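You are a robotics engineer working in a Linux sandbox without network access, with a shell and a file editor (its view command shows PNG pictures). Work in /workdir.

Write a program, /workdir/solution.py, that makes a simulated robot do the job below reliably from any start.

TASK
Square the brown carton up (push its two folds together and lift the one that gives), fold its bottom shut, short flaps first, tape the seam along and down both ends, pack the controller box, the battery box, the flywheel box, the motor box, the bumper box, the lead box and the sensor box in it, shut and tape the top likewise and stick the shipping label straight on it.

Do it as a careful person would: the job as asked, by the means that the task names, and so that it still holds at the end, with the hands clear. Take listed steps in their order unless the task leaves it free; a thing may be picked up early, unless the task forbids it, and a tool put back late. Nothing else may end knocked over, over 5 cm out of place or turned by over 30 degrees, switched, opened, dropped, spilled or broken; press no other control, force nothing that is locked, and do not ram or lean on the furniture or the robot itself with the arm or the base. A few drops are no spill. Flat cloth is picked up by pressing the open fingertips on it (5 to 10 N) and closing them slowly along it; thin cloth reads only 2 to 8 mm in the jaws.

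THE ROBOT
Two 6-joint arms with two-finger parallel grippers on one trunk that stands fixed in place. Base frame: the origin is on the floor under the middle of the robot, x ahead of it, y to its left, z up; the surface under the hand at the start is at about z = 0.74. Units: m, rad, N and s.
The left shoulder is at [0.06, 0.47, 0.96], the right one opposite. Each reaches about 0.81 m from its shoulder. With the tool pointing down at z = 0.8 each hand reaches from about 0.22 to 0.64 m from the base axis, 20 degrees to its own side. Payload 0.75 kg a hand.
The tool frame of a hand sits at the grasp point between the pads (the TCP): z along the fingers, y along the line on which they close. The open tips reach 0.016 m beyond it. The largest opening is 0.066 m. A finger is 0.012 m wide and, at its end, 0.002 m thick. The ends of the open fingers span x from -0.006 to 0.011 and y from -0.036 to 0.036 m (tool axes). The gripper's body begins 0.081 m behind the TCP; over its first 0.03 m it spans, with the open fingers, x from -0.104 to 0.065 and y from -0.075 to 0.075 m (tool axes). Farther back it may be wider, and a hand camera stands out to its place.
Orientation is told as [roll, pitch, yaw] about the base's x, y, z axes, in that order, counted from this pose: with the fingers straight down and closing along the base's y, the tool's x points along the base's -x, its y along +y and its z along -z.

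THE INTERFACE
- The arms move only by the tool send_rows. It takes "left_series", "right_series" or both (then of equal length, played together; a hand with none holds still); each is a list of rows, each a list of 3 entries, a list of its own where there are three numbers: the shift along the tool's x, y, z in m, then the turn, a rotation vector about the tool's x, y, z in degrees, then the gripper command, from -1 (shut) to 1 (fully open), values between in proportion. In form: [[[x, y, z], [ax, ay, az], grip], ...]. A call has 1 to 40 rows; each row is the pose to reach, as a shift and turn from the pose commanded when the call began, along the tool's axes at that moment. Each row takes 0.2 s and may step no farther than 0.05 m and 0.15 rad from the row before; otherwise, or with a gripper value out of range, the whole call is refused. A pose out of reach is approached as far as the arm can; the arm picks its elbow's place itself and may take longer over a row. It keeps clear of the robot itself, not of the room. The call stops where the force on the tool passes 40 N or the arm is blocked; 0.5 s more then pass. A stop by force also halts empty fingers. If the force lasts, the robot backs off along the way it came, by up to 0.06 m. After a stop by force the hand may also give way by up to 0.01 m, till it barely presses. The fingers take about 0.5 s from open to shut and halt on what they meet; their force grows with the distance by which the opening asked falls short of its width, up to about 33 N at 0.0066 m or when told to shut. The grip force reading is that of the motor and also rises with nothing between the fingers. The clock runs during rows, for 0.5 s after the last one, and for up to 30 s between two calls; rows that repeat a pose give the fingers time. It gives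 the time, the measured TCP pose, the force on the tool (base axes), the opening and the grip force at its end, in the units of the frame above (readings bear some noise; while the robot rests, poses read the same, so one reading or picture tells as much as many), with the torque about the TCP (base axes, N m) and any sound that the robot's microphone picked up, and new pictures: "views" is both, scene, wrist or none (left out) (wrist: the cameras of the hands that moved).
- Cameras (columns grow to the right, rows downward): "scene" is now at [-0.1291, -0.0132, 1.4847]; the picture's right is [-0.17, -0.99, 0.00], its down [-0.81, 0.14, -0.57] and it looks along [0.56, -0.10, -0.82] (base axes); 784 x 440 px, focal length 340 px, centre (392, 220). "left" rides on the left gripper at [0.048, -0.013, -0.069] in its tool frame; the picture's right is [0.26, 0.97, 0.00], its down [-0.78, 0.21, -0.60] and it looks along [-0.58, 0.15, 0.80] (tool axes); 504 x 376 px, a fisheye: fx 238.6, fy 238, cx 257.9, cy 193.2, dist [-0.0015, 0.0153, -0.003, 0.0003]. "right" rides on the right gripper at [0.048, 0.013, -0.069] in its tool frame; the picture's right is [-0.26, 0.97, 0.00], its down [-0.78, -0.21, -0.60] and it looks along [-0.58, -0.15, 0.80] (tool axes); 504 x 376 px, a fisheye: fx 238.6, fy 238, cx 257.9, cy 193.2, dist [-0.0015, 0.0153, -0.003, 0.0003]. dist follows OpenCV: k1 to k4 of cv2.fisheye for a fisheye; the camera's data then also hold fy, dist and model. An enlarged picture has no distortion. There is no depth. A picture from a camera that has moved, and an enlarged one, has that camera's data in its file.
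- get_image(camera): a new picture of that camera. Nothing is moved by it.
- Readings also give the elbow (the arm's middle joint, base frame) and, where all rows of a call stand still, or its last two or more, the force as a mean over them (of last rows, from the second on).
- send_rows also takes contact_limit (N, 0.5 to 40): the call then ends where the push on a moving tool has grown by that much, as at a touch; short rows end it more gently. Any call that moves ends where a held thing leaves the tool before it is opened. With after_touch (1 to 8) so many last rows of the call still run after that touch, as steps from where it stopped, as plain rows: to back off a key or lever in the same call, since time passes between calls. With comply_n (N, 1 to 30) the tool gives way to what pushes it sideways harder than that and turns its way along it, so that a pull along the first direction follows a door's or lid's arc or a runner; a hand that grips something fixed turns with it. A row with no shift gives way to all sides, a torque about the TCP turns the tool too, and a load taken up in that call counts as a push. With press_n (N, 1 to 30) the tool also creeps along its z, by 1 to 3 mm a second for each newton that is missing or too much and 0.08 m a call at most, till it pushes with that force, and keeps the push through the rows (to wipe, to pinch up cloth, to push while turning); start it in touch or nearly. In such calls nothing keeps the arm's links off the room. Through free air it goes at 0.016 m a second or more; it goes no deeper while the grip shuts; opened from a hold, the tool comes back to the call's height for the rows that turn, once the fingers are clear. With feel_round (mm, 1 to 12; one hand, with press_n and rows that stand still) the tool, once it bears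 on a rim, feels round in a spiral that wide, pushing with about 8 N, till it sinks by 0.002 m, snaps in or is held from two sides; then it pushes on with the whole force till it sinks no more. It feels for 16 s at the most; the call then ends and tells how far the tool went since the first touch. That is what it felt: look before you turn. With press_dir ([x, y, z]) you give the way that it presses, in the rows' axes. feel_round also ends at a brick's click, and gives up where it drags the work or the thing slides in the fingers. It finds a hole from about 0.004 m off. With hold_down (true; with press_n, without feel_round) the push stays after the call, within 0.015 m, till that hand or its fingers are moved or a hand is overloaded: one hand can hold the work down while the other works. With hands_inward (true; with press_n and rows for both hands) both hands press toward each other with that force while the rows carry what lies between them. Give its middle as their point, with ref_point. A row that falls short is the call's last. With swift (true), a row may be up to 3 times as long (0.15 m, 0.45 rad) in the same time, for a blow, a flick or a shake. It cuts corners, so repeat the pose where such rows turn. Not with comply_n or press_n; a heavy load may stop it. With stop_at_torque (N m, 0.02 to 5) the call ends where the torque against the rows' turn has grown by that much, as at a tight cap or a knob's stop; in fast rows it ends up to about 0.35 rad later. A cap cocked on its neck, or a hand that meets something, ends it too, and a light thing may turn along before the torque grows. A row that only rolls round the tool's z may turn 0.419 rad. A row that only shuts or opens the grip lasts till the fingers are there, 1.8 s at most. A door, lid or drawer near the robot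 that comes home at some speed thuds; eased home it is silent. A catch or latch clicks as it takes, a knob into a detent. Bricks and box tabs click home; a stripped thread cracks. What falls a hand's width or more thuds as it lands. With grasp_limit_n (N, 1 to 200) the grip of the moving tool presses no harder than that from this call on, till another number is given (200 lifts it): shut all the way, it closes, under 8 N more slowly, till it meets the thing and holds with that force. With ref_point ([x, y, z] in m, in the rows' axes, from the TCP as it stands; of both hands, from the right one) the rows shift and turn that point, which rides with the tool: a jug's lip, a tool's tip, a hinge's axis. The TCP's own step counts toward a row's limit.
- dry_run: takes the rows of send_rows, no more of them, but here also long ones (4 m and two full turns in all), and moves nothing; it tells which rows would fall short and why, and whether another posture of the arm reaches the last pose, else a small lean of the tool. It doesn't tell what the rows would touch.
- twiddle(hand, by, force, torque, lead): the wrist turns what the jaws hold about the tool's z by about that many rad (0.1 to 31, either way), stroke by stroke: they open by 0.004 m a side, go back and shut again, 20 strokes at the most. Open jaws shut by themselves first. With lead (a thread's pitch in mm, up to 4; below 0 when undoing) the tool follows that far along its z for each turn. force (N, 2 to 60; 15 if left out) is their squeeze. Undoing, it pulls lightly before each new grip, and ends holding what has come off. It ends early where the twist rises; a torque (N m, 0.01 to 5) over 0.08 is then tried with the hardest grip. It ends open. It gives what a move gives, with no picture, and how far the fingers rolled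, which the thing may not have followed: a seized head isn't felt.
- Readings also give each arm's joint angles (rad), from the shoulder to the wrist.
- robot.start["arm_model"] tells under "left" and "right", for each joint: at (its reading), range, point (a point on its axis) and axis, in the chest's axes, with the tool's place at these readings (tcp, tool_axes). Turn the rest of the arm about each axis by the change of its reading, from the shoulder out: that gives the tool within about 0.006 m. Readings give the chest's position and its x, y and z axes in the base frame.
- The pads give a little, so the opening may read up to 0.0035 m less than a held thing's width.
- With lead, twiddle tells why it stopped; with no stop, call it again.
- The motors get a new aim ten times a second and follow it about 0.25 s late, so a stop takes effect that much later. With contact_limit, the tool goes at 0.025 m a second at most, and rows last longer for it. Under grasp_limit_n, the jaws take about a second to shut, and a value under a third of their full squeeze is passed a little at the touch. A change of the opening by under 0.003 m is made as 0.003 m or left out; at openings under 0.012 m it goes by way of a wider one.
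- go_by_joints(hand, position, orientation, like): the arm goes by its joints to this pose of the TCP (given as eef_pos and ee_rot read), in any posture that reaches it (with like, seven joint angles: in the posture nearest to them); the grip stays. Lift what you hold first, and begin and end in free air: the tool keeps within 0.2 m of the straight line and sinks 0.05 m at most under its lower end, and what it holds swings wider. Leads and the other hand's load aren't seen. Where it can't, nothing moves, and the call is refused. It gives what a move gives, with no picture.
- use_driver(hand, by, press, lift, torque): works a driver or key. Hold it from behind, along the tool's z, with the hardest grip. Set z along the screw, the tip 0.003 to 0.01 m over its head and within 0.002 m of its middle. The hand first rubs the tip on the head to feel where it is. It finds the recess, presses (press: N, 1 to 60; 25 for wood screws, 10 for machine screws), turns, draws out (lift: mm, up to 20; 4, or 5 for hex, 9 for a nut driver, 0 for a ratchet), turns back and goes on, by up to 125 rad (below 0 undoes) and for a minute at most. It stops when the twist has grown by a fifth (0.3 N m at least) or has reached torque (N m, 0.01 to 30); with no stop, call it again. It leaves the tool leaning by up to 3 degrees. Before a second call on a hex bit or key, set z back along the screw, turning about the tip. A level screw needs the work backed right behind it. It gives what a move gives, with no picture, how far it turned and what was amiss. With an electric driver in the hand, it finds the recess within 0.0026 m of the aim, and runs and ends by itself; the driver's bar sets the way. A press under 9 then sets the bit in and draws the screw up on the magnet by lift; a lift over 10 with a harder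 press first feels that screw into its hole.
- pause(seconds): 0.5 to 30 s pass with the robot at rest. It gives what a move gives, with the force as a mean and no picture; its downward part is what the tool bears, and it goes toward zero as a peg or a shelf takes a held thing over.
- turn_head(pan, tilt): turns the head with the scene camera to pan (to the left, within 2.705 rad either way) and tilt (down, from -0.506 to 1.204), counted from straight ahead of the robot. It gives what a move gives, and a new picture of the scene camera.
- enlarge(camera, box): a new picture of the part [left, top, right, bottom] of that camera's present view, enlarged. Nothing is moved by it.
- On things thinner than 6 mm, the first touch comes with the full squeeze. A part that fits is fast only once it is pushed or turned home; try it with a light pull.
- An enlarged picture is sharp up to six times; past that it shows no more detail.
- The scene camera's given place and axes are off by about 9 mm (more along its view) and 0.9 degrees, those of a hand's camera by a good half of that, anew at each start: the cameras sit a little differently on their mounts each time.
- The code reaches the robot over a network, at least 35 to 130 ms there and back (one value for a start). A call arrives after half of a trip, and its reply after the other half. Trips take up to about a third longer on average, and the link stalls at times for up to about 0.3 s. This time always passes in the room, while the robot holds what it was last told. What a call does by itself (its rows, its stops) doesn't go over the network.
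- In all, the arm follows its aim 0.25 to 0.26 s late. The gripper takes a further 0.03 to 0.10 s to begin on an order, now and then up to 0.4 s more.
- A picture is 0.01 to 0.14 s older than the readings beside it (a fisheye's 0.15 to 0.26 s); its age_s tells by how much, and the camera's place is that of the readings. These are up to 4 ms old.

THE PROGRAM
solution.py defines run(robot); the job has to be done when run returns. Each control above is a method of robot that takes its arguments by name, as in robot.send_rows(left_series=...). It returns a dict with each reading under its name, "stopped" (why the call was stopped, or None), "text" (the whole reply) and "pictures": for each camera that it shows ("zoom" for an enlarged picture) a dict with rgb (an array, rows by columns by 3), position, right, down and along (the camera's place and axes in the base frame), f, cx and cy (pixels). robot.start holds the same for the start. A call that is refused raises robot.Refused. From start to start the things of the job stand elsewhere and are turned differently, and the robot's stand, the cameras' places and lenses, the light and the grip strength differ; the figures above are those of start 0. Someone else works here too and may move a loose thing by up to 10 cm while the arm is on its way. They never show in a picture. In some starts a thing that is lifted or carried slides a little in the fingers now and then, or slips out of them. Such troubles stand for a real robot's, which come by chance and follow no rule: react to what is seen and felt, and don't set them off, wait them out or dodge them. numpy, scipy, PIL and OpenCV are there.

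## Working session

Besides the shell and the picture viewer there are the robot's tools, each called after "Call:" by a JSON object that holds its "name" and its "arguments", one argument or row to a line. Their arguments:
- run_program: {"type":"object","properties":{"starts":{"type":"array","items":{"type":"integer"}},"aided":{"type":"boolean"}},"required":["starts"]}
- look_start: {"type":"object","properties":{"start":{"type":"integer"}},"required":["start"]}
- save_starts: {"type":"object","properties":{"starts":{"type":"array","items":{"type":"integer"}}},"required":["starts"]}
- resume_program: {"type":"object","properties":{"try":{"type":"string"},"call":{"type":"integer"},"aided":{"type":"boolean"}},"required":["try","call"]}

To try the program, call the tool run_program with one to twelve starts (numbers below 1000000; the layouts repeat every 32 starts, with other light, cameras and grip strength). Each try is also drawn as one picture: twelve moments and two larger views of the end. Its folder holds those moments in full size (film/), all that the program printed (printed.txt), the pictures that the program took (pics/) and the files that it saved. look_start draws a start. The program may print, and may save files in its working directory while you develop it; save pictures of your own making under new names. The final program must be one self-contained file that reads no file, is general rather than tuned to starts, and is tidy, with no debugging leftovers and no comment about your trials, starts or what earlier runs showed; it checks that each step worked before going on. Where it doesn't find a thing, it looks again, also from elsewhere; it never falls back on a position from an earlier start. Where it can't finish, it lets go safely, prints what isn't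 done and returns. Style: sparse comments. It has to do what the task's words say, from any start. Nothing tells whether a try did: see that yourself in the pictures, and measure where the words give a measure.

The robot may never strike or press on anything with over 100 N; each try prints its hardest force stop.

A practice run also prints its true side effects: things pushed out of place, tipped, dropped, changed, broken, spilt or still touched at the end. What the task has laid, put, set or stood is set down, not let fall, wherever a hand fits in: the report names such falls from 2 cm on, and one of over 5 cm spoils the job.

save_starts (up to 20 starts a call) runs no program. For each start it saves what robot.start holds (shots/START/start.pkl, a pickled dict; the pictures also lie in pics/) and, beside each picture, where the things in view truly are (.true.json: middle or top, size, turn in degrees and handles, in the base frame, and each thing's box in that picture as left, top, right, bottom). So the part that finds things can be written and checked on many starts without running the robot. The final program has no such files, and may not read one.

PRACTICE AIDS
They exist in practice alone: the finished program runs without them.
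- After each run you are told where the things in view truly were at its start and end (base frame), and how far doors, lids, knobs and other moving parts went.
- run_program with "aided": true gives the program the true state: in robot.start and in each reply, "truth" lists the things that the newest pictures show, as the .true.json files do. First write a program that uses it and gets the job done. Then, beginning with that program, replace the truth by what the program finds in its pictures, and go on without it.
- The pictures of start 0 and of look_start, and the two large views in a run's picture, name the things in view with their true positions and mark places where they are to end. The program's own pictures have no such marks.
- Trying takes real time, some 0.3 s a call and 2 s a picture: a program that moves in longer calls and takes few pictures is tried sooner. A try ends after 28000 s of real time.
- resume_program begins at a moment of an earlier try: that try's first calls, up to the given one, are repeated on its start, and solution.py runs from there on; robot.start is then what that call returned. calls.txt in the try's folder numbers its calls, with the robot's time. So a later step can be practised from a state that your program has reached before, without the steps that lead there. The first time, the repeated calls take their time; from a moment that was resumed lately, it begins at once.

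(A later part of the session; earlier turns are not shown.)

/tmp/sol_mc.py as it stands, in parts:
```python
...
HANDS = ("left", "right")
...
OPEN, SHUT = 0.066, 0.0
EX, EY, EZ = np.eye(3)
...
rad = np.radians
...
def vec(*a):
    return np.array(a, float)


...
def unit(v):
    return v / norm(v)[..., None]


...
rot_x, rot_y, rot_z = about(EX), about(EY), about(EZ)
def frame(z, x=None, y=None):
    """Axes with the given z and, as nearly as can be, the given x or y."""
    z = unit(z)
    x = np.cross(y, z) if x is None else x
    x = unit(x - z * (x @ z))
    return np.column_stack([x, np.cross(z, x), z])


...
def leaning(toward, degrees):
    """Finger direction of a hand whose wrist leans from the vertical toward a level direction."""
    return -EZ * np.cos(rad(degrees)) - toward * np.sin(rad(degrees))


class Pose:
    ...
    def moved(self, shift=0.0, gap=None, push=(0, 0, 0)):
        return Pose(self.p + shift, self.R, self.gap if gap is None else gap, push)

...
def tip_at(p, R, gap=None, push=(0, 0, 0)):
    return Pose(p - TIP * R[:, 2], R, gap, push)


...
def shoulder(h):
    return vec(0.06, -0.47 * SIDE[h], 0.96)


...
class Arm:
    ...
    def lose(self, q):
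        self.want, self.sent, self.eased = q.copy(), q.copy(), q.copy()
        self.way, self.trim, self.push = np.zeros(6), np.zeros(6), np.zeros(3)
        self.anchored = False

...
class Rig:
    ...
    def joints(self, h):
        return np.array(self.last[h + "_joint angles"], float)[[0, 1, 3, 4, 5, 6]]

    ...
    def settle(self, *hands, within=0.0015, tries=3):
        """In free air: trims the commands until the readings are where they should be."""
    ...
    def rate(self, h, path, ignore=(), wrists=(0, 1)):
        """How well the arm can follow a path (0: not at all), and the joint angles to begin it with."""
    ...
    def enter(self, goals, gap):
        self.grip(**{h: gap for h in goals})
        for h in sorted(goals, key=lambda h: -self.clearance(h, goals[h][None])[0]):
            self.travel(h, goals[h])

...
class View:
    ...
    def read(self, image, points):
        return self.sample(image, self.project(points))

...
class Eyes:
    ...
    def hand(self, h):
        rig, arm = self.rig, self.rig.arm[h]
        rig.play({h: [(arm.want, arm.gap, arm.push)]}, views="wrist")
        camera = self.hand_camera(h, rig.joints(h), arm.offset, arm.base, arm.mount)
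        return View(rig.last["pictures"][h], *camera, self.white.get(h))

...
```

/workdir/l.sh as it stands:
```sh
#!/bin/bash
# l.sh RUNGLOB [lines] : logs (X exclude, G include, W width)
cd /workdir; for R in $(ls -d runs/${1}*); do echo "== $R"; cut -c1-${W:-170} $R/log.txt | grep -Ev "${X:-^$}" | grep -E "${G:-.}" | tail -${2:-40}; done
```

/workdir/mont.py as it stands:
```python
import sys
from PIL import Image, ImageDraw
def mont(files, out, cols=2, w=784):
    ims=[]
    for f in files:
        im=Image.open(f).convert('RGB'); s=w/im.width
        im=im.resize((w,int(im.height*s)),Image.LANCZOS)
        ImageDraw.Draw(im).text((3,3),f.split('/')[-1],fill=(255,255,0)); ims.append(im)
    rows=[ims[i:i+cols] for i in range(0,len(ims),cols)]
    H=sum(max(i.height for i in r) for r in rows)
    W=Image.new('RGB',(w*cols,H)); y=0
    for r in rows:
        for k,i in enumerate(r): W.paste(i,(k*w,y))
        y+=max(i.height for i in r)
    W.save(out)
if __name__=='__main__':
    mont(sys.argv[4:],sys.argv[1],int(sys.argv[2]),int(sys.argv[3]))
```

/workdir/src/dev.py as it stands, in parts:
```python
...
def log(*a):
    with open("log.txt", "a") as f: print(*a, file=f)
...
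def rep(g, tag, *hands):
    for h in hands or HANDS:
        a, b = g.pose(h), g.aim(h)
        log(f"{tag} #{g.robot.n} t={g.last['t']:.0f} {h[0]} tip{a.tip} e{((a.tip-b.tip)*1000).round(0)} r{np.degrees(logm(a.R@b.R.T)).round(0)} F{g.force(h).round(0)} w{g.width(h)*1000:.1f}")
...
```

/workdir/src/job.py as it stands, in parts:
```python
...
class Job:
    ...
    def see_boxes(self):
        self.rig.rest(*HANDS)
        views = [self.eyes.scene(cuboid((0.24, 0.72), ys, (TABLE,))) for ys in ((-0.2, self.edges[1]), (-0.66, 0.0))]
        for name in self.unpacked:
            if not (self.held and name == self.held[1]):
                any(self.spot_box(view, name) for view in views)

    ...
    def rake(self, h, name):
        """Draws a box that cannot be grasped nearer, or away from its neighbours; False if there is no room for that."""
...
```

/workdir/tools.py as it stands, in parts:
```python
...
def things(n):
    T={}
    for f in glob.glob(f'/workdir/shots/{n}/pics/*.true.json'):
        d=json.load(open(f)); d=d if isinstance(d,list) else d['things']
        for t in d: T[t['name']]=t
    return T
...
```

Call:
{"name": "run_program", "arguments": {
  "starts": [79],
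  "aided": true
}}

```text
start 79: the program ran to its end; ended at 308 s after 150 calls; force stops 0; side effects: none; picture: runs/140_start79/film.png
truly, at the start (base frame, m): brown carton middle [0.417, -0.005, 0.742], turned -90.0 degrees; controller box middle [0.618, 0.073, 0.752], turned 86.0 degrees; brown carton inside top [0.372, -0.005, 0.828], turned -90.0 degrees; battery box middle [0.416, 0.372, 0.756], turned -53.0 degrees; flywheel box middle [0.635, 0.187, 0.75], turned 124.0 degrees; motor box middle [0.302, 0.339, 0.759], turned 85.0 degrees; bumper box middle [0.543, 0.321, 0.754], turned 68.0 degrees; lead box middle [0.624, -0.093, 0.753], turned 159.0 degrees; sensor box middle [0.314, 0.257, 0.751], turned 73.0 degrees; shipping label middle [0.667, -0.29, 0.815], turned -90.0 degrees; brown carton front bottom flap middle [0.323, -0.005, 0.742], turned to 0.0 degrees (shut 90.0, open 0.0); brown carton back bottom flap middle [0.323, -0.175, 0.752], turned to 0.0 degrees (shut 90.0, open 0.0); brown carton left bottom flap middle [0.327, 0.03, 0.749], turned to 0.0 degrees (shut 90.0, open 0.0); brown carton left wall middle [0.417, 0.03, 0.749], turned to 2.0 degrees (shut 90.0, open 0.0); brown carton back wall middle [0.417, -0.175, 0.752], turned to 178.0 degrees (shut 90.0, open 0.0); brown carton left top flap middle [0.507, 0.03, 0.749], turned to 0.0 degrees (shut 90.0, open 0.0)
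truly, at the end (base frame, m): brown carton middle [0.417, -0.006, 0.742], turned -90.0 degrees; controller box middle [0.488, 0.469, 0.752], turned -180.0 degrees; brown carton inside top [0.373, -0.006, 0.828], turned -90.0 degrees; battery box middle [0.416, 0.372, 0.756], turned -53.0 degrees; flywheel box middle [0.635, 0.187, 0.75], turned 124.0 degrees; motor box middle [0.302, 0.339, 0.759], turned 85.0 degrees; bumper box middle [0.543, 0.321, 0.754], turned 68.0 degrees; lead box middle [0.322, 0.483, 0.753], turned -180.0 degrees; sensor box middle [0.314, 0.257, 0.751], turned 73.0 degrees; shipping label middle [0.667, -0.29, 0.815], turned -90.0 degrees; red tape gun middle [0.436, -0.408, 0.769], turned 5.0 degrees
truly, parts that move: brown carton front bottom flap turns from 90 (shut) to 0 (open) degrees: 0 at the start, 0 to 0 on the way, 0 at the end; brown carton back bottom flap turns from 90 (shut) to 0 (open) degrees: 0 at the start, 0 to 0 on the way, 0 at the end; brown carton left bottom flap turns from 90 (shut) to 0 (open) degrees: 0 at the start, 0 to 0.3 on the way, 0.3 at the end; brown carton left wall turns from 90 (shut) to 0 (open) degrees: 2 at the start, 2 to 2 on the way, 2 at the end; brown carton back wall turns from 90 (shut) to 0 (open) degrees: 178 at the start, 178 to 178 on the way, 178 at the end; brown carton left top flap turns from 90 (shut) to 0 (open) degrees: 0 at the start, 0 to 0 on the way, 0 at the end; brown carton right bottom flap turns from 90 (shut) to 0 (open) degrees: -0 at the start, -0 to -0 on the way, -0 at the end; brown carton front top flap turns from 90 (shut) to 0 (open) degrees: 0 at the start, 0 to 0 on the way, 0 at the end
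```

```bash
cd /workdir && cat mk.sh; sed -n '/^def thaw/,/^def /p;/^def run/,$p' src/dev.py | head -70; grep -n "^def " src/dev.py | tr '\n' ' '
```

```text
#!/bin/bash
# mk.sh "step1 step2 ..." [resume.ck] [extra.py]
cd /workdir; cat src/core.py src/see.py src/paths.py src/job.py src/job2.py src/dev.py $3 > solution.py
python3 - "$1" "$2" <<'PY'
import sys,pickle,zlib
f=open('solution.py','a'); f.write('\ndef run(robot): dev_run(robot, %r)\n'%sys.argv[1].split())
if sys.argv[2]:
    b=open(sys.argv[2],'rb').read(); f.write('STATE = %r\n'%b); print('resume',sys.argv[2].split('/')[1],'at call',pickle.loads(zlib.decompress(b))[0])
PY
python3 chk.py | grep -v unused; python3 -c "compile(open('solution.py').read(),'s','exec')"
def thaw(o, memo, robot):
    if not isinstance(o, tuple): return o
    if o[0] == "__robot__": return robot
    if o[0] == "__ref__": return memo[o[1]]
    if o[0] == "__seq__": return o[1](thaw(v, memo, robot) for v in o[2])
    if o[0] == "__dict__":
        d = memo[o[1]] = {}; d.update({k: thaw(v, memo, robot) for k, v in o[2].items()}); return d
    x = memo[o[2]] = object.__new__(globals()[o[1]]); x.__dict__ = thaw(o[3], memo, robot); return x
def ck(j, name):
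5:def log(*a): 26:def rep(g, tag, *hands): 30:def tr(g, key="carton"): 38:def cmp_box(g, name, box, share, tag): 42:def cmp_grasp(g, h, name, box, how): 45:def cmp_feeder(g, was, now): 48:def cmp_held(j): 51:def cmp_all(j): 60:def truth_of(g, name, key="now"): 63:def cmp_tube(g, centre, yaw, shear, share): 68:def cmp_carton(g, centre, axis, angles, share): 72:def cmp_gun(g, centre, yaw, share): 75:def cmp_label(j, centre, yaw, share): 81:def rep_roller(j, twist=0, force=0): 91:def freeze(o, memo): 103:def thaw(o, memo, robot): 111:def ck(j, name): 114:def snap(j, P=(0.4, -0.05, 0.85), r=0.2, key="carton"): 117:def dev_run(robot, steps): 
```

```bash
cd /workdir && sed -n '1,37p;117,140p' src/dev.py | cut -c1-260; awk '$4=="enlarge" && $1>120 && $1<330 {printf "%s ", $1}' runs/139_start79/calls.txt; sed -n '/^def tip_at/,/^def /p;/^def leaning/,/^def /p' src/*.py; sed -n '/    def command/,/    def /p;/    def settle/,/    def /p;/    def lower/,/    def /p' src/core.py
```

```text
# ---- dev helpers
import json, pickle, traceback, re
np.set_printoptions(precision=3, suppress=True, linewidth=170)
def log(*a):
    with open("log.txt", "a") as f: print(*a, file=f)
STATE = None
class Counter:
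    def __init__(self, robot, n=0): self.r, self.n, self.start, self.Refused, self.truth = robot, n, robot.start, robot.Refused, {}; self.note(robot.start)
    def note(self, r):
        for t in r.get("truth", []): self.truth[t["name"]] = t
    def __getattr__(self, name):
        if name.startswith("__"): raise AttributeError(name)
        f = getattr(self.r, name)
        def call(**k):
            self.n += 1
            try: r = f(**k)
            except self.Refused as e:
                self.n -= 1; log(f"   #{self.n} {name} REFUSED {str(e)[:200]}"); raise
            self.note(r)
            if r.get("stopped"): log(f"   #{self.n} {name} STOP {r['stopped'][:120]}")
            for line in r.get("text", "").split("\n"):
                if line.strip() and "allow a turn" not in line and "stops so far" not in line and "rip" not in line.replace("grip", "") and "snap" not in line and not line.startswith(("t:", "left_", "right_", "chest", "head", "truth")) and "png" not in line an
            return r
        return call
def rep(g, tag, *hands):
    for h in hands or HANDS:
        a, b = g.pose(h), g.aim(h)
        log(f"{tag} #{g.robot.n} t={g.last['t']:.0f} {h[0]} tip{a.tip} e{((a.tip-b.tip)*1000).round(0)} r{np.degrees(logm(a.R@b.R.T)).round(0)} F{g.force(h).round(0)} w{g.width(h)*1000:.1f}")
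def tr(g, key="carton"):
    out = []
    for t in g.robot.truth.values():
        if key in t["name"]:
            n = t["name"].replace("brown carton ", "").replace(" flap", "").replace("bottom", "b").replace("top", "t")
            if "now" in t: out.append(f"{n}={t['now']:.0f}")
            elif "inside" not in n: out.append(f"{n}:{t.get('top', t.get('centre'))} y{t.get('yaw')} t{t.get('tilt')}")
    log("   T", "; ".join(sorted(out)))
def dev_run(robot, steps):
    import zlib
    robot = Counter(robot)
    if STATE:
        robot.n, name, robot.truth, st = pickle.loads(zlib.decompress(STATE)); robot.note(robot.start); j = thaw(st, {}, robot)
        if name in steps: steps = steps[steps.index(name) + 1:]
    else: j = Job(robot)
    for k, v in dict(gun_origin=None, cramped=False, gun_out=False, holding=False, gun_rest=None, label_grip=None, held=None, levels=[FLOOR] * 3, unpacked=list(BOXES)).items(): j.__dict__.setdefault(k, v)
    if j.eyes: j.eyes.__dict__.setdefault("brink", None)
    for s in steps:
        n = s.rstrip("0123456789")
        if not j.attempt(getattr(Job, n) if hasattr(Job, n) else globals()[n]): return
        ck(j, s)
    log("DONE")
STOP = None
135 136 151 152 167 168 183 184 198 199 212 213 225 226 238 239 251 252 266 267 281 282 294 295 310 311 323 324 def leaning(toward, degrees):
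    """Finger direction of a hand whose wrist leans from the vertical toward a level direction."""
    return -EZ * np.cos(rad(degrees)) - toward * np.sin(rad(degrees))


class Pose:
    """A pose of the TCP, with the opening asked for and the force that the hand is to exert."""

    def __init__(self, p, R, gap=None, push=(0, 0, 0)):
        self.p, self.R, self.gap, self.push = p, R, gap, np.array(push, float)

    def moved(self, shift=0.0, gap=None, push=(0, 0, 0)):
        return Pose(self.p + shift, self.R, self.gap if gap is None else gap, push)

    @property
    def tip(self):
        return self.p + TIP * self.R[:, 2]


def tip_at(p, R, gap=None, push=(0, 0, 0)):
def tip_at(p, R, gap=None, push=(0, 0, 0)):
    return Pose(p - TIP * R[:, 2], R, gap, push)


class Block:
    """An upright cuboid; yaw is in degrees."""

    def __init__(self, centre, yaw, size):
        self.centre, self.yaw, self.size = np.array(centre, float), yaw, np.array(size, float)
        self.R = rot_z(rad(yaw))

    @property
    def top(self):
        return self.centre[2] + self.size[2] / 2

    def corners(self):
        return self.centre + (CORNERS * self.size / 2) @ self.R.T

    def gap(self, other):
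        """The clear width between two footprints, along the best of their sides' directions."""
        axes = np.hstack([self.R[:, :2], other.R[:, :2]])
        spans = sum(b.size[:2] / 2 @ np.abs(b.R[:, :2].T @ axes) for b in (self, other))
        return (np.abs((self.centre - other.centre) @ axes) - spans).max()

    def distance(self, points):
        d = np.abs((points - self.centre) @ self.R) - self.size / 2
        return norm(np.maximum(d, 0)) + np.minimum(d.max(-1), 0)


# ------------------------------------------------------------------ kinematics

def shoulder(h):
    def command(self, q, push):
        self.want, self.push = q.copy(), push
        _, R, elbow, wrist = fk(self.name, q)
        lift = self.weight * EZ
        wrench = np.r_[push + lift, np.cross(R @ self.point, push) + np.cross(R @ self.balance, lift)]
        if wrench.any():
            q = q + COMPLIANCE * (wrench @ jacobian(self.name, q))
        self.way = np.clip(self.way + (q - self.eased) / 0.004, -1, 1)
        self.eased = q
        reach = (np.array([elbow, wrist, wrist + 0.08 * R[:, 2]]) - shoulder(self.name)) @ rot_z(SIDE[self.name] * q[0])[:, 0]
        torque = 9.81 * reach @ vec(0.93, 0.45, 0.8)
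        friction = vec(0.0035, 0.004 + 0.002 * abs(torque), 0.009, 0.007, 0.0045, 0.005)
        sag = vec(0, 0.0033 * torque, 0.004, 0, 0.001, 0)
        return np.clip(q + friction * self.way - sag + self.trim, LIMITS[:, 0] + 0.004, LIMITS[:, 1] - 0.004)


# ------------------------------------------------------------------ motion

class Rig:
    """Moves the arms in calibrated coordinates, round the things that it knows of."""

    def __init__(self, robot):
    def settle(self, *hands, within=0.0015, tries=3):
        """In free air: trims the commands until the readings are where they should be."""
        for _ in range(tries):
            off = [h for h in hands if norm(self.lag(h)) > within or norm(logm(self.pose(h).R.T @ self.aim(h).R)) > 0.015]
            if not off:
                return
            for h in off:
                arm = self.arm[h]
                error = arm.want - self.joints(h)
                back = (error * arm.way < 0) & (np.abs(error) > 0.002)
                arm.trim = np.clip(arm.trim + np.where(back, 0.0, error), -0.05, 0.05)
                arm.way = np.where(back, arm.way + np.sign(error) * 1.2, arm.way)
            self.grip(**{h: self.arm[h].gap for h in off})

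    def bear(self, h, pose, reading):
    def lower(self, h, pose, heights):
        """Goes down through these heights over a pose, till what the hand holds is borne."""
        for up in heights:
            if not self.move(**{h: pose.moved(up * EZ, SHUT)}, shift=0.004) or self.lag(h)[2] < -0.0045 - 0.5 * max(up, 0):
                break
        log("   lowered", round(up * 1000), (self.lag(h) * 1000).round())  #D

    def clearance(self, h, Q, ignore=(), gap=None):
```

```bash
cd /workdir && cat > /tmp/x.py <<'E'

def one_rake(j):
    for h in HANDS: j.rig.arm[h].lose(j.rig.joints(h))
    j.see_boxes()
    g = j.rig
    move = g.move
    def slow(**k):
        p = k.get("left")
        if isinstance(p, list) and len(p) > 2:
            for a in p:
                move(left=a, shift=0.005); rep(g, "rk", "left")
                j.eyes.hand("left"); log("   ", g.robot.truth["controller box"])
            return True
        r = move(**k); rep(g, "mv", "left"); return r
    g.move = slow
    j.rake("left", "controller")
    del g.move
E
./mk.sh "one_rake" runs/140_start79/clear.ck /tmp/x.py
```

```text
resume 140_start79 at call 150
undefined self top
```

Call:
{"name": "resume_program", "arguments": {
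  "try": "139_start79",
  "call": 168,
  "aided": true
}}

```text
start 79: the program ran to its end; ended at 366 s after 29 calls; force stops 0; side effects: none; picture: runs/141_start79/film.png
truly, at the start (base frame, m): brown carton middle [0.417, -0.005, 0.742], turned -90.0 degrees; controller box middle [0.618, 0.073, 0.752], turned 86.0 degrees; brown carton inside top [0.372, -0.005, 0.828], turned -90.0 degrees; battery box middle [0.416, 0.372, 0.756], turned -53.0 degrees; flywheel box middle [0.635, 0.187, 0.75], turned 124.0 degrees; motor box middle [0.302, 0.339, 0.759], turned 85.0 degrees; bumper box middle [0.543, 0.321, 0.754], turned 68.0 degrees; lead box middle [0.624, -0.093, 0.753], turned 159.0 degrees; sensor box middle [0.314, 0.257, 0.751], turned 73.0 degrees; shipping label middle [0.667, -0.29, 0.815], turned -90.0 degrees; brown carton front bottom flap middle [0.323, -0.005, 0.742], turned to 0.0 degrees (shut 90.0, open 0.0); brown carton back bottom flap middle [0.323, -0.175, 0.752], turned to 0.0 degrees (shut 90.0, open 0.0); brown carton left bottom flap middle [0.327, 0.03, 0.749], turned to 0.0 degrees (shut 90.0, open 0.0); brown carton left wall middle [0.417, 0.03, 0.749], turned to 2.0 degrees (shut 90.0, open 0.0); brown carton back wall middle [0.417, -0.175, 0.752], turned to 178.0 degrees (shut 90.0, open 0.0); brown carton left top flap middle [0.507, 0.03, 0.749], turned to 0.0 degrees (shut 90.0, open 0.0)
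truly, at the end (base frame, m): controller box middle [0.669, 0.082, 0.752], turned 89.0 degrees; brown carton inside top [0.372, -0.006, 0.828], turned -90.0 degrees; battery box middle [0.416, 0.372, 0.756], turned -53.0 degrees; flywheel box middle [0.635, 0.187, 0.75], turned 124.0 degrees; motor box middle [0.302, 0.339, 0.759], turned 85.0 degrees; bumper box middle [0.543, 0.321, 0.754], turned 68.0 degrees; lead box middle [0.324, 0.483, 0.753], turned -179.0 degrees; sensor box middle [0.314, 0.257, 0.751], turned 73.0 degrees; shipping label middle [0.667, -0.29, 0.815], turned -90.0 degrees; red tape gun middle [0.436, -0.408, 0.769], turned 5.0 degrees
truly, parts that move: brown carton front bottom flap turns from 90 (shut) to 0 (open) degrees: 0 at the start, 0 to 0 on the way, 0 at the end; brown carton back bottom flap turns from 90 (shut) to 0 (open) degrees: 0 at the start, 0 to 0 on the way, 0 at the end; brown carton left bottom flap turns from 90 (shut) to 0 (open) degrees: 0 at the start, 0 to 0.3 on the way, 0.3 at the end; brown carton left wall turns from 90 (shut) to 0 (open) degrees: 2 at the start, 2 to 2 on the way, 2 at the end; brown carton back wall turns from 90 (shut) to 0 (open) degrees: 178 at the start, 178 to 178 on the way, 178 at the end; brown carton left top flap turns from 90 (shut) to 0 (open) degrees: 0 at the start, 0 to 0 on the way, 0 at the end; brown carton front top flap turns from 90 (shut) to 0 (open) degrees: 0 at the start, 0 to 0 on the way, 0 at the end; brown carton back top flap turns from 90 (shut) to 0 (open) degrees: 0 at the start, 0 to 0 on the way, 0 at the end
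```

```bash
cd /workdir && W=200 ./l.sh '141_*' 40; ls runs/141_start79/pics
```

```text
== runs/141_start79
rake controller left [-0.068  0.018  0.   ] (50, 20)
mv #162 t=347 l tip[0.663 0.081 0.779] e[-1.  1. -1.] r[-0.  0.  0.] F[-4.  3.  2.] w7.3
rk #166 t=351 l tip[0.665 0.08  0.771] e[ 1. -0.  3.] r[ 0. -1. -0.] F[-3.  2. 14.] w7.3
    {'name': 'controller box', 'centre': [0.669, 0.082, 0.752], 'size': [0.078, 0.052, 0.024], 'yaw': 89.0, 'tilt': 0, 'foot_top_z': [0.74, 0.764]}
rk #168 t=355 l tip[0.59  0.1   0.749] e[ -6.   2. -19.] r[ 1.  1. -0.] F[ 5. -3. -2.] w7.3
    {'name': 'controller box', 'centre': [0.669, 0.082, 0.752], 'size': [0.078, 0.052, 0.024], 'yaw': 89.0, 'tilt': 0, 'foot_top_z': [0.74, 0.764]}
rk #170 t=357 l tip[0.596 0.095 0.772] e[-0. -4. -0.] r[-1.  0. -0.] F[ 1. -0. -2.] w7.3
    {'name': 'controller box', 'centre': [0.669, 0.082, 0.752], 'size': [0.078, 0.052, 0.024], 'yaw': 89.0, 'tilt': 0, 'foot_top_z': [0.74, 0.764]}
rk #172 t=360 l tip[0.594 0.096 0.815] e[-2. -3. -3.] r[-0.  0. -0.] F[ 4. -3. -3.] w7.3
    {'name': 'controller box', 'centre': [0.669, 0.082, 0.752], 'size': [0.078, 0.052, 0.024], 'yaw': 89.0, 'tilt': 0, 'foot_top_z': [0.74, 0.764]}
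CK one_rake #179 t=366
DONE
200_zoom.json
200_zoom.png
205_zoom.json
205_zoom.png
206_zoom.json
206_zoom.png
218_left.json
218_left.png
220_left.json
220_left.png
222_left.json
222_left.png
224_left.json
224_left.png
229_zoom.json
229_zoom.png
230_zoom.json
230_zoom.png
```

```bash
cd /workdir && grep -l "^rake" runs/*/log.txt | while read f; do echo "$f $(grep -c '^rake' $f)"; grep -A8 "^rake" $f | grep -E "^rake|see" | head -4 | cut -c1-110; done | head -60; sed -n '/    def balls/,/    def command/p' src/core.py | head -30; grep -n "^HAND_BALLS\|^BALLS" -A8 src/core.py; grep -n "^PAD\|^TIP\|^COMPLIANCE\|^LIMITS" src/core.py
```

```text
runs/109_start7/log.txt 2
rake flywheel left [-0.035  0.061  0.   ] (35, 0)
rake lead right [-0.014  0.004  0.   ] (43, -20)
   see lead far [ 7. -2.  0.] yaw -2 share 0.65
   see lead near [13. -5.  0.] yaw 0 share 0.79
runs/114_start7/log.txt 2
rake flywheel left [-0.035  0.061  0.   ] (35, 0)
rake lead right [-0.07  0.    0.  ] (43, -20)
   see lead near [ 7. -2.  0.] yaw 0 share 1.00
   see lead put [13.  2. -1.] yaw 0 share 1.00
runs/119_start39/log.txt 2
rake flywheel left [-0.035  0.061  0.   ] (35, 0)
rake lead right [-0.014 -0.004  0.   ] (43, -20)
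   see lead far [ 5. -2.  0.] yaw -2 share 0.59
   see lead near [ 4. -3.  0.] yaw -1 share 0.78
runs/136_start55/log.txt 1
rake flywheel left [-0.061  0.035  0.   ] (35, 0)
   see flywheel none 0.0 False
   see flywheel far [-314. -138.   18.] yaw -4 share 0.23
   see flywheel far [-301.   16.    0.] yaw -6 share 0.29
runs/137_start71/log.txt 2
rake flywheel left [-0.035  0.061  0.   ] (35, 0)
rake lead right [-0.014  0.004  0.   ] (43, -20)
   see lead far [ 9. -6.  0.] yaw -2 share 0.64
   see flywheel near [ 8. -2.  0.] yaw -0 share 0.77
runs/141_start79/log.txt 1
rake controller left [-0.068  0.018  0.   ] (50, 20)
    def balls(self, Q, gap=None):
        p, R, elbow, wrist = fk(self.name, Q + self.offset)
        hand = np.vstack([hand_balls(self.gap if gap is None else gap), self.load])
        links = [elbow + (wrist - elbow) * t for t in (0.85, 0.65, 0.45, 0.25, 0.0)]
        centres = np.concatenate([p[:, None] + hand[:, :3] @ R.swapaxes(1, 2), np.stack(links, 1)], 1)
        return centres + self.base, np.r_[hand[:, 3], [0.04] * 5]

    def command(self, q, push):
17:TIP = 0.016
20:PAD = 0.006 * EZ
22:LIMITS = np.array([[-3.054, 3.054], [-1.815, 1.2217], [0.035, 3.106],
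24:COMPLIANCE = np.array([0.005, 0.0055, 0.004, 0.008, 0.005, 0.03])
```

```bash
cd /workdir && python3 mont.py /tmp/m.png 2 504 runs/141_start79/pics/218_left.png runs/141_start79/pics/220_left.png
```

```text
(no output)
```

View /tmp/m.png

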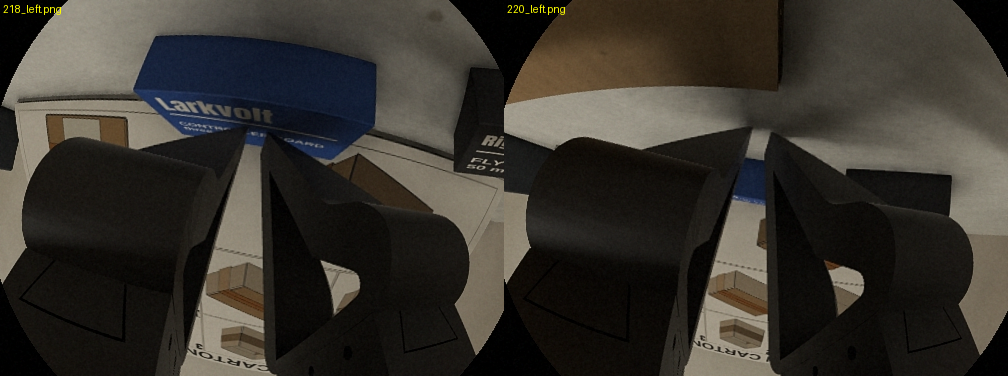

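```bash
cd /workdir && cat > /tmp/x.py <<'E'

def one_rake(j):
    for h in HANDS: j.rig.arm[h].lose(j.rig.joints(h))
    g = j.rig; h = "left"; name = "bumper"
    for lean, spin, gap in ((43, 0, .008), (47, 0, .008), (52, 0, .008), (52, 0, 0.0), (52, 40, .008), (52, 90, .008), (52, -90, 0.0), (48, 180, .008), (58, 120, 0.008), (52, 0, .03)):
        j.see_boxes()
        box = j.things[name]; was = np.array(g.robot.truth["bumper box"]["centre"])
        toward = rot_z(rad(-12)) @ unit((shoulder(h) - box.centre) * (1, 1, 0)); shift = 0.012 * toward
        R = frame(leaning(toward, lean), x=toward) @ rot_z(rad(spin))
        on = tip_at(vec(*box.centre[:2], box.top + 0.004), R, gap or SHUT)
        path = [on.moved(0.05 * EZ + 0.03 * toward), on.moved(0.012 * EZ), on.moved(push=-7 * EZ), on.moved(shift, push=-7 * EZ), on.moved(shift + 0.004 * EZ), on.moved(shift + 0.05 * EZ)]
        s, q = g.rate(h, path, (name, "leaflet", "right", "battery", "motor", "sensor"))
        if not s: log("no", lean, spin); continue
        g.enter({h: q}, path[0].gap); g.move(left=path[1], shift=0.012); g.settle(h)
        g.move(left=path[2:4], shift=0.005); rep(g, "rk", h); g.move(left=path[4:], shift=0.01)
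        j.see_boxes()
        log("RES", lean, spin, gap, ((np.array(g.robot.truth["bumper box"]["centre"]) - was) * 1000).round())
E
./mk.sh "one_rake" runs/140_start79/clear.ck /tmp/x.py
```

```text
resume 140_start79 at call 150
undefined self top
```

Call:
{"name": "resume_program", "arguments": {
  "try": "139_start79",
  "call": 168,
  "aided": true
}}

```text
start 79: the program ran to its end; ended at 512 s after 146 calls; force stops 0; side effects: none; picture: runs/142_start79/film.png
truly, at the start (base frame, m): brown carton middle [0.417, -0.005, 0.742], turned -90.0 degrees; controller box middle [0.618, 0.073, 0.752], turned 86.0 degrees; brown carton inside top [0.372, -0.005, 0.828], turned -90.0 degrees; battery box middle [0.416, 0.372, 0.756], turned -53.0 degrees; flywheel box middle [0.635, 0.187, 0.75], turned 124.0 degrees; motor box middle [0.302, 0.339, 0.759], turned 85.0 degrees; bumper box middle [0.543, 0.321, 0.754], turned 68.0 degrees; lead box middle [0.624, -0.093, 0.753], turned 159.0 degrees; sensor box middle [0.314, 0.257, 0.751], turned 73.0 degrees; shipping label middle [0.667, -0.29, 0.815], turned -90.0 degrees; brown carton front bottom flap middle [0.323, -0.005, 0.742], turned to 0.0 degrees (shut 90.0, open 0.0); brown carton back bottom flap middle [0.323, -0.175, 0.752], turned to 0.0 degrees (shut 90.0, open 0.0); brown carton left bottom flap middle [0.327, 0.03, 0.749], turned to 0.0 degrees (shut 90.0, open 0.0); brown carton left wall middle [0.417, 0.03, 0.749], turned to 2.0 degrees (shut 90.0, open 0.0); brown carton back wall middle [0.417, -0.175, 0.752], turned to 178.0 degrees (shut 90.0, open 0.0); brown carton left top flap middle [0.507, 0.03, 0.749], turned to 0.0 degrees (shut 90.0, open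 0.0)
truly, at the end (base frame, m): brown carton middle [0.417, -0.006, 0.742], turned -90.0 degrees; controller box middle [0.669, 0.082, 0.752], turned 89.0 degrees; brown carton inside top [0.372, -0.006, 0.828], turned -90.0 degrees; battery box middle [0.395, 0.383, 0.756], turned -52.0 degrees; flywheel box middle [0.635, 0.187, 0.75], turned 124.0 degrees; motor box middle [0.302, 0.339, 0.759], turned 85.0 degrees; bumper box middle [0.515, 0.333, 0.754], turned 64.0 degrees; lead box middle [0.324, 0.483, 0.753], turned -179.0 degrees; sensor box middle [0.314, 0.257, 0.751], turned 73.0 degrees; shipping label middle [0.667, -0.29, 0.815], turned -90.0 degrees; red tape gun middle [0.436, -0.408, 0.769], turned 5.0 degrees
truly, parts that move: brown carton front bottom flap turns from 90 (shut) to 0 (open) degrees: 0 at the start, 0 to 0 on the way, 0 at the end; brown carton back bottom flap turns from 90 (shut) to 0 (open) degrees: 0 at the start, 0 to 0 on the way, 0 at the end; brown carton left bottom flap turns from 90 (shut) to 0 (open) degrees: 0 at the start, 0 to 0.3 on the way, 0.3 at the end; brown carton left wall turns from 90 (shut) to 0 (open) degrees: 2 at the start, 2 to 2 on the way, 2 at the end; brown carton back wall turns from 90 (shut) to 0 (open) degrees: 178 at the start, 178 to 178 on the way, 178 at the end; brown carton left top flap turns from 90 (shut) to 0 (open) degrees: 0 at the start, 0 to 0 on the way, 0 at the end; brown carton front top flap turns from 90 (shut) to 0 (open) degrees: 0 at the start, 0 to 0 on the way, 0 at the end
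```

```bash
cd /workdir && W=120 ./l.sh '142_*' 40
```

```text
== runs/142_start79
rk #162 t=348 l tip[0.528 0.323 0.775] e[ 2. -2.  3.] r[-0. -0. -0.] F[ 5. -2.  5.] w7.3
RES 43 0 0.008 [-8.  5.  0.]
rk #176 t=364 l tip[0.52  0.329 0.776] e[ 2. -0.  4.] r[ 0. -1.  0.] F[ 2. -1.  9.] w7.3
RES 47 0 0.008 [0. 0. 0.]
rk #190 t=380 l tip[0.52  0.33  0.776] e[2. 1. 4.] r[-0. -0.  0.] F[ 2. -1.  6.] w7.3
RES 52 0 0.008 [0. 0. 0.]
rk #204 t=396 l tip[0.519 0.329 0.776] e[ 1. -1.  4.] r[-0. -1.  0.] F[3. 1. 8.] w0.0
RES 52 0 0.0 [0. 0. 0.]
rk #218 t=412 l tip[0.52  0.33  0.777] e[ 3. -0.  5.] r[-0. -1.  0.] F[ 5. -2.  7.] w7.3
RES 52 40 0.008 [-9.  6.  0.]
rk #233 t=430 l tip[0.513 0.335 0.778] e[ 4. -1.  6.] r[-1. -1.  1.] F[ 7. -4. 11.] w8.0
RES 52 90 0.008 [0. 0. 0.]
rk #250 t=448 l tip[0.511 0.336 0.778] e[ 3. -1.  6.] r[-1. -1.  1.] F[ 6. -4. 11.] w0.0
RES 52 -90 0.0 [0. 0. 0.]
rk #263 t=469 l tip[0.512 0.336 0.776] e[ 3. -0.  4.] r[-0. -0.  1.] F[ 7. -3. 10.] w8.0
RES 48 180 0.008 [0. 0. 0.]
rk #277 t=490 l tip[0.51  0.337 0.774] e[1. 0. 2.] r[-0. -0.  0.] F[ 4. -2.  5.] w7.0
RES 58 120 0.008 [-11.   1.   0.]
rk #290 t=506 l tip[0.501 0.336 0.776] e[ 3. -1.  4.] r[ 0. -1.  0.] F[ 3. -1.  8.] w30.1
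RES 52 0 0.03 [0. 0. 0.]
CK one_rake #296 t=512
DONE
```

```bash
cd /workdir && python3 - <<'E'
s=open('/tmp/x.py').read()
a=s.index("((43, 0"); b=s.index(":\n        j.see_boxes()")
s=s[:a]+"((52, 20, .008), (52, -30, .008), (52, -45, .008), (52, 55, .008), (52, 70, .008), (58, 40, .008), (58, -50, .008), (43, 40, .008), (35, -40, .008), (62, 45, .008), (55, -135, .008), (55, 105, .008))"+s[b:]
s=s.replace('shift = 0.012 * toward','shift = 0.012 * rot_z(rad(-60 if spin < 0 else 30)) @ toward').replace('rep(g, "rk", h); ','')
open('/tmp/x.py','w').write(s)
E
./mk.sh "one_rake" runs/140_start79/clear.ck /tmp/x.py
```

```text
resume 140_start79 at call 150
undefined self top
```

Call:
{"name": "resume_program", "arguments": {
  "try": "139_start79",
  "call": 168,
  "aided": true
}}

```text
start 79: the program ran to its end; ended at 547 s after 177 calls; force stops 1, the hardest at 41 N; side effects: none; picture: runs/143_start79/film.png
truly, at the start (base frame, m): brown carton middle [0.417, -0.005, 0.742], turned -90.0 degrees; controller box middle [0.618, 0.073, 0.752], turned 86.0 degrees; brown carton inside top [0.372, -0.005, 0.828], turned -90.0 degrees; battery box middle [0.416, 0.372, 0.756], turned -53.0 degrees; flywheel box middle [0.635, 0.187, 0.75], turned 124.0 degrees; motor box middle [0.302, 0.339, 0.759], turned 85.0 degrees; bumper box middle [0.543, 0.321, 0.754], turned 68.0 degrees; lead box middle [0.624, -0.093, 0.753], turned 159.0 degrees; sensor box middle [0.314, 0.257, 0.751], turned 73.0 degrees; shipping label middle [0.667, -0.29, 0.815], turned -90.0 degrees; brown carton front bottom flap middle [0.323, -0.005, 0.742], turned to 0.0 degrees (shut 90.0, open 0.0); brown carton back bottom flap middle [0.323, -0.175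, 0.752], turned to 0.0 degrees (shut 90.0, open 0.0); brown carton left bottom flap middle [0.327, 0.03, 0.749], turned to 0.0 degrees (shut 90.0, open 0.0); brown carton left wall middle [0.417, 0.03, 0.749], turned to 2.0 degrees (shut 90.0, open 0.0); brown carton back wall middle [0.417, -0.175, 0.752], turned to 178.0 degrees (shut 90.0, open 0.0); brown carton left top flap middle [0.507, 0.03, 0.749], turned to 0.0 degrees (shut 90.0, open 0.0)
truly, at the end (base frame, m): brown carton middle [0.417, -0.006, 0.742], turned -90.0 degrees; controller box middle [0.669, 0.082, 0.752], turned 89.0 degrees; brown carton inside top [0.372, -0.006, 0.828], turned -90.0 degrees; battery box middle [0.389, 0.376, 0.756], turned -53.0 degrees; flywheel box middle [0.635, 0.187, 0.75], turned 124.0 degrees; motor box middle [0.302, 0.339, 0.759], turned 85.0 degrees; bumper box middle [0.517, 0.348, 0.754], turned 69.0 degrees; lead box middle [0.324, 0.483, 0.753], turned -179.0 degrees; sensor box middle [0.314, 0.257, 0.751], turned 73.0 degrees; shipping label middle [0.667, -0.29, 0.815], turned -90.0 degrees; red tape gun middle [0.436, -0.408, 0.769], turned 5.0 degrees
truly, parts that move: brown carton front bottom flap turns from 90 (shut) to 0 (open) degrees: 0 at the start, 0 to 0 on the way, 0 at the end; brown carton back bottom flap turns from 90 (shut) to 0 (open) degrees: 0 at the start, 0 to 0 on the way, 0 at the end; brown carton left bottom flap turns from 90 (shut) to 0 (open) degrees: 0 at the start, 0 to 0.3 on the way, 0.3 at the end; brown carton left wall turns from 90 (shut) to 0 (open) degrees: 2 at the start, 2 to 2 on the way, 2 at the end; brown carton back wall turns from 90 (shut) to 0 (open) degrees: 178 at the start, 178 to 178 on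 the way, 178 at the end; brown carton left top flap turns from 90 (shut) to 0 (open) degrees: 0 at the start, 0 to 0 on the way, 0 at the end; brown carton front top flap turns from 90 (shut) to 0 (open) degrees: 0 at the start, 0 to 0 on the way, 0 at the end
```

```bash
cd /workdir && W=120 ./l.sh '143_*' 40
```

```text
== runs/143_start79
RES 52 20 0.008 [0. 0. 0.]
RES 52 -30 0.008 [0. 0. 0.]
RES 52 -45 0.008 [0. 7. 0.]
RES 52 55 0.008 [-9.  0.  0.]
RES 52 70 0.008 [1. 0. 0.]
RES 58 40 0.008 [-10.   1.   0.]
RES 58 -50 0.008 [ 1. 10.  0.]
RES 43 40 0.008 [-10.  -1.   0.]
RES 35 -40 0.008 [1. 9. 0.]
   #294 send_rows STOP stopped in row 4 (left hand): the force on the tool passed its limit at 41 N (the readings are fr
RES 62 45 0.008 [0. 0. 0.]
RES 55 -135 0.008 [0. 1. 0.]
RES 55 105 0.008 [0. 0. 0.]
CK one_rake #327 t=547
DONE
```

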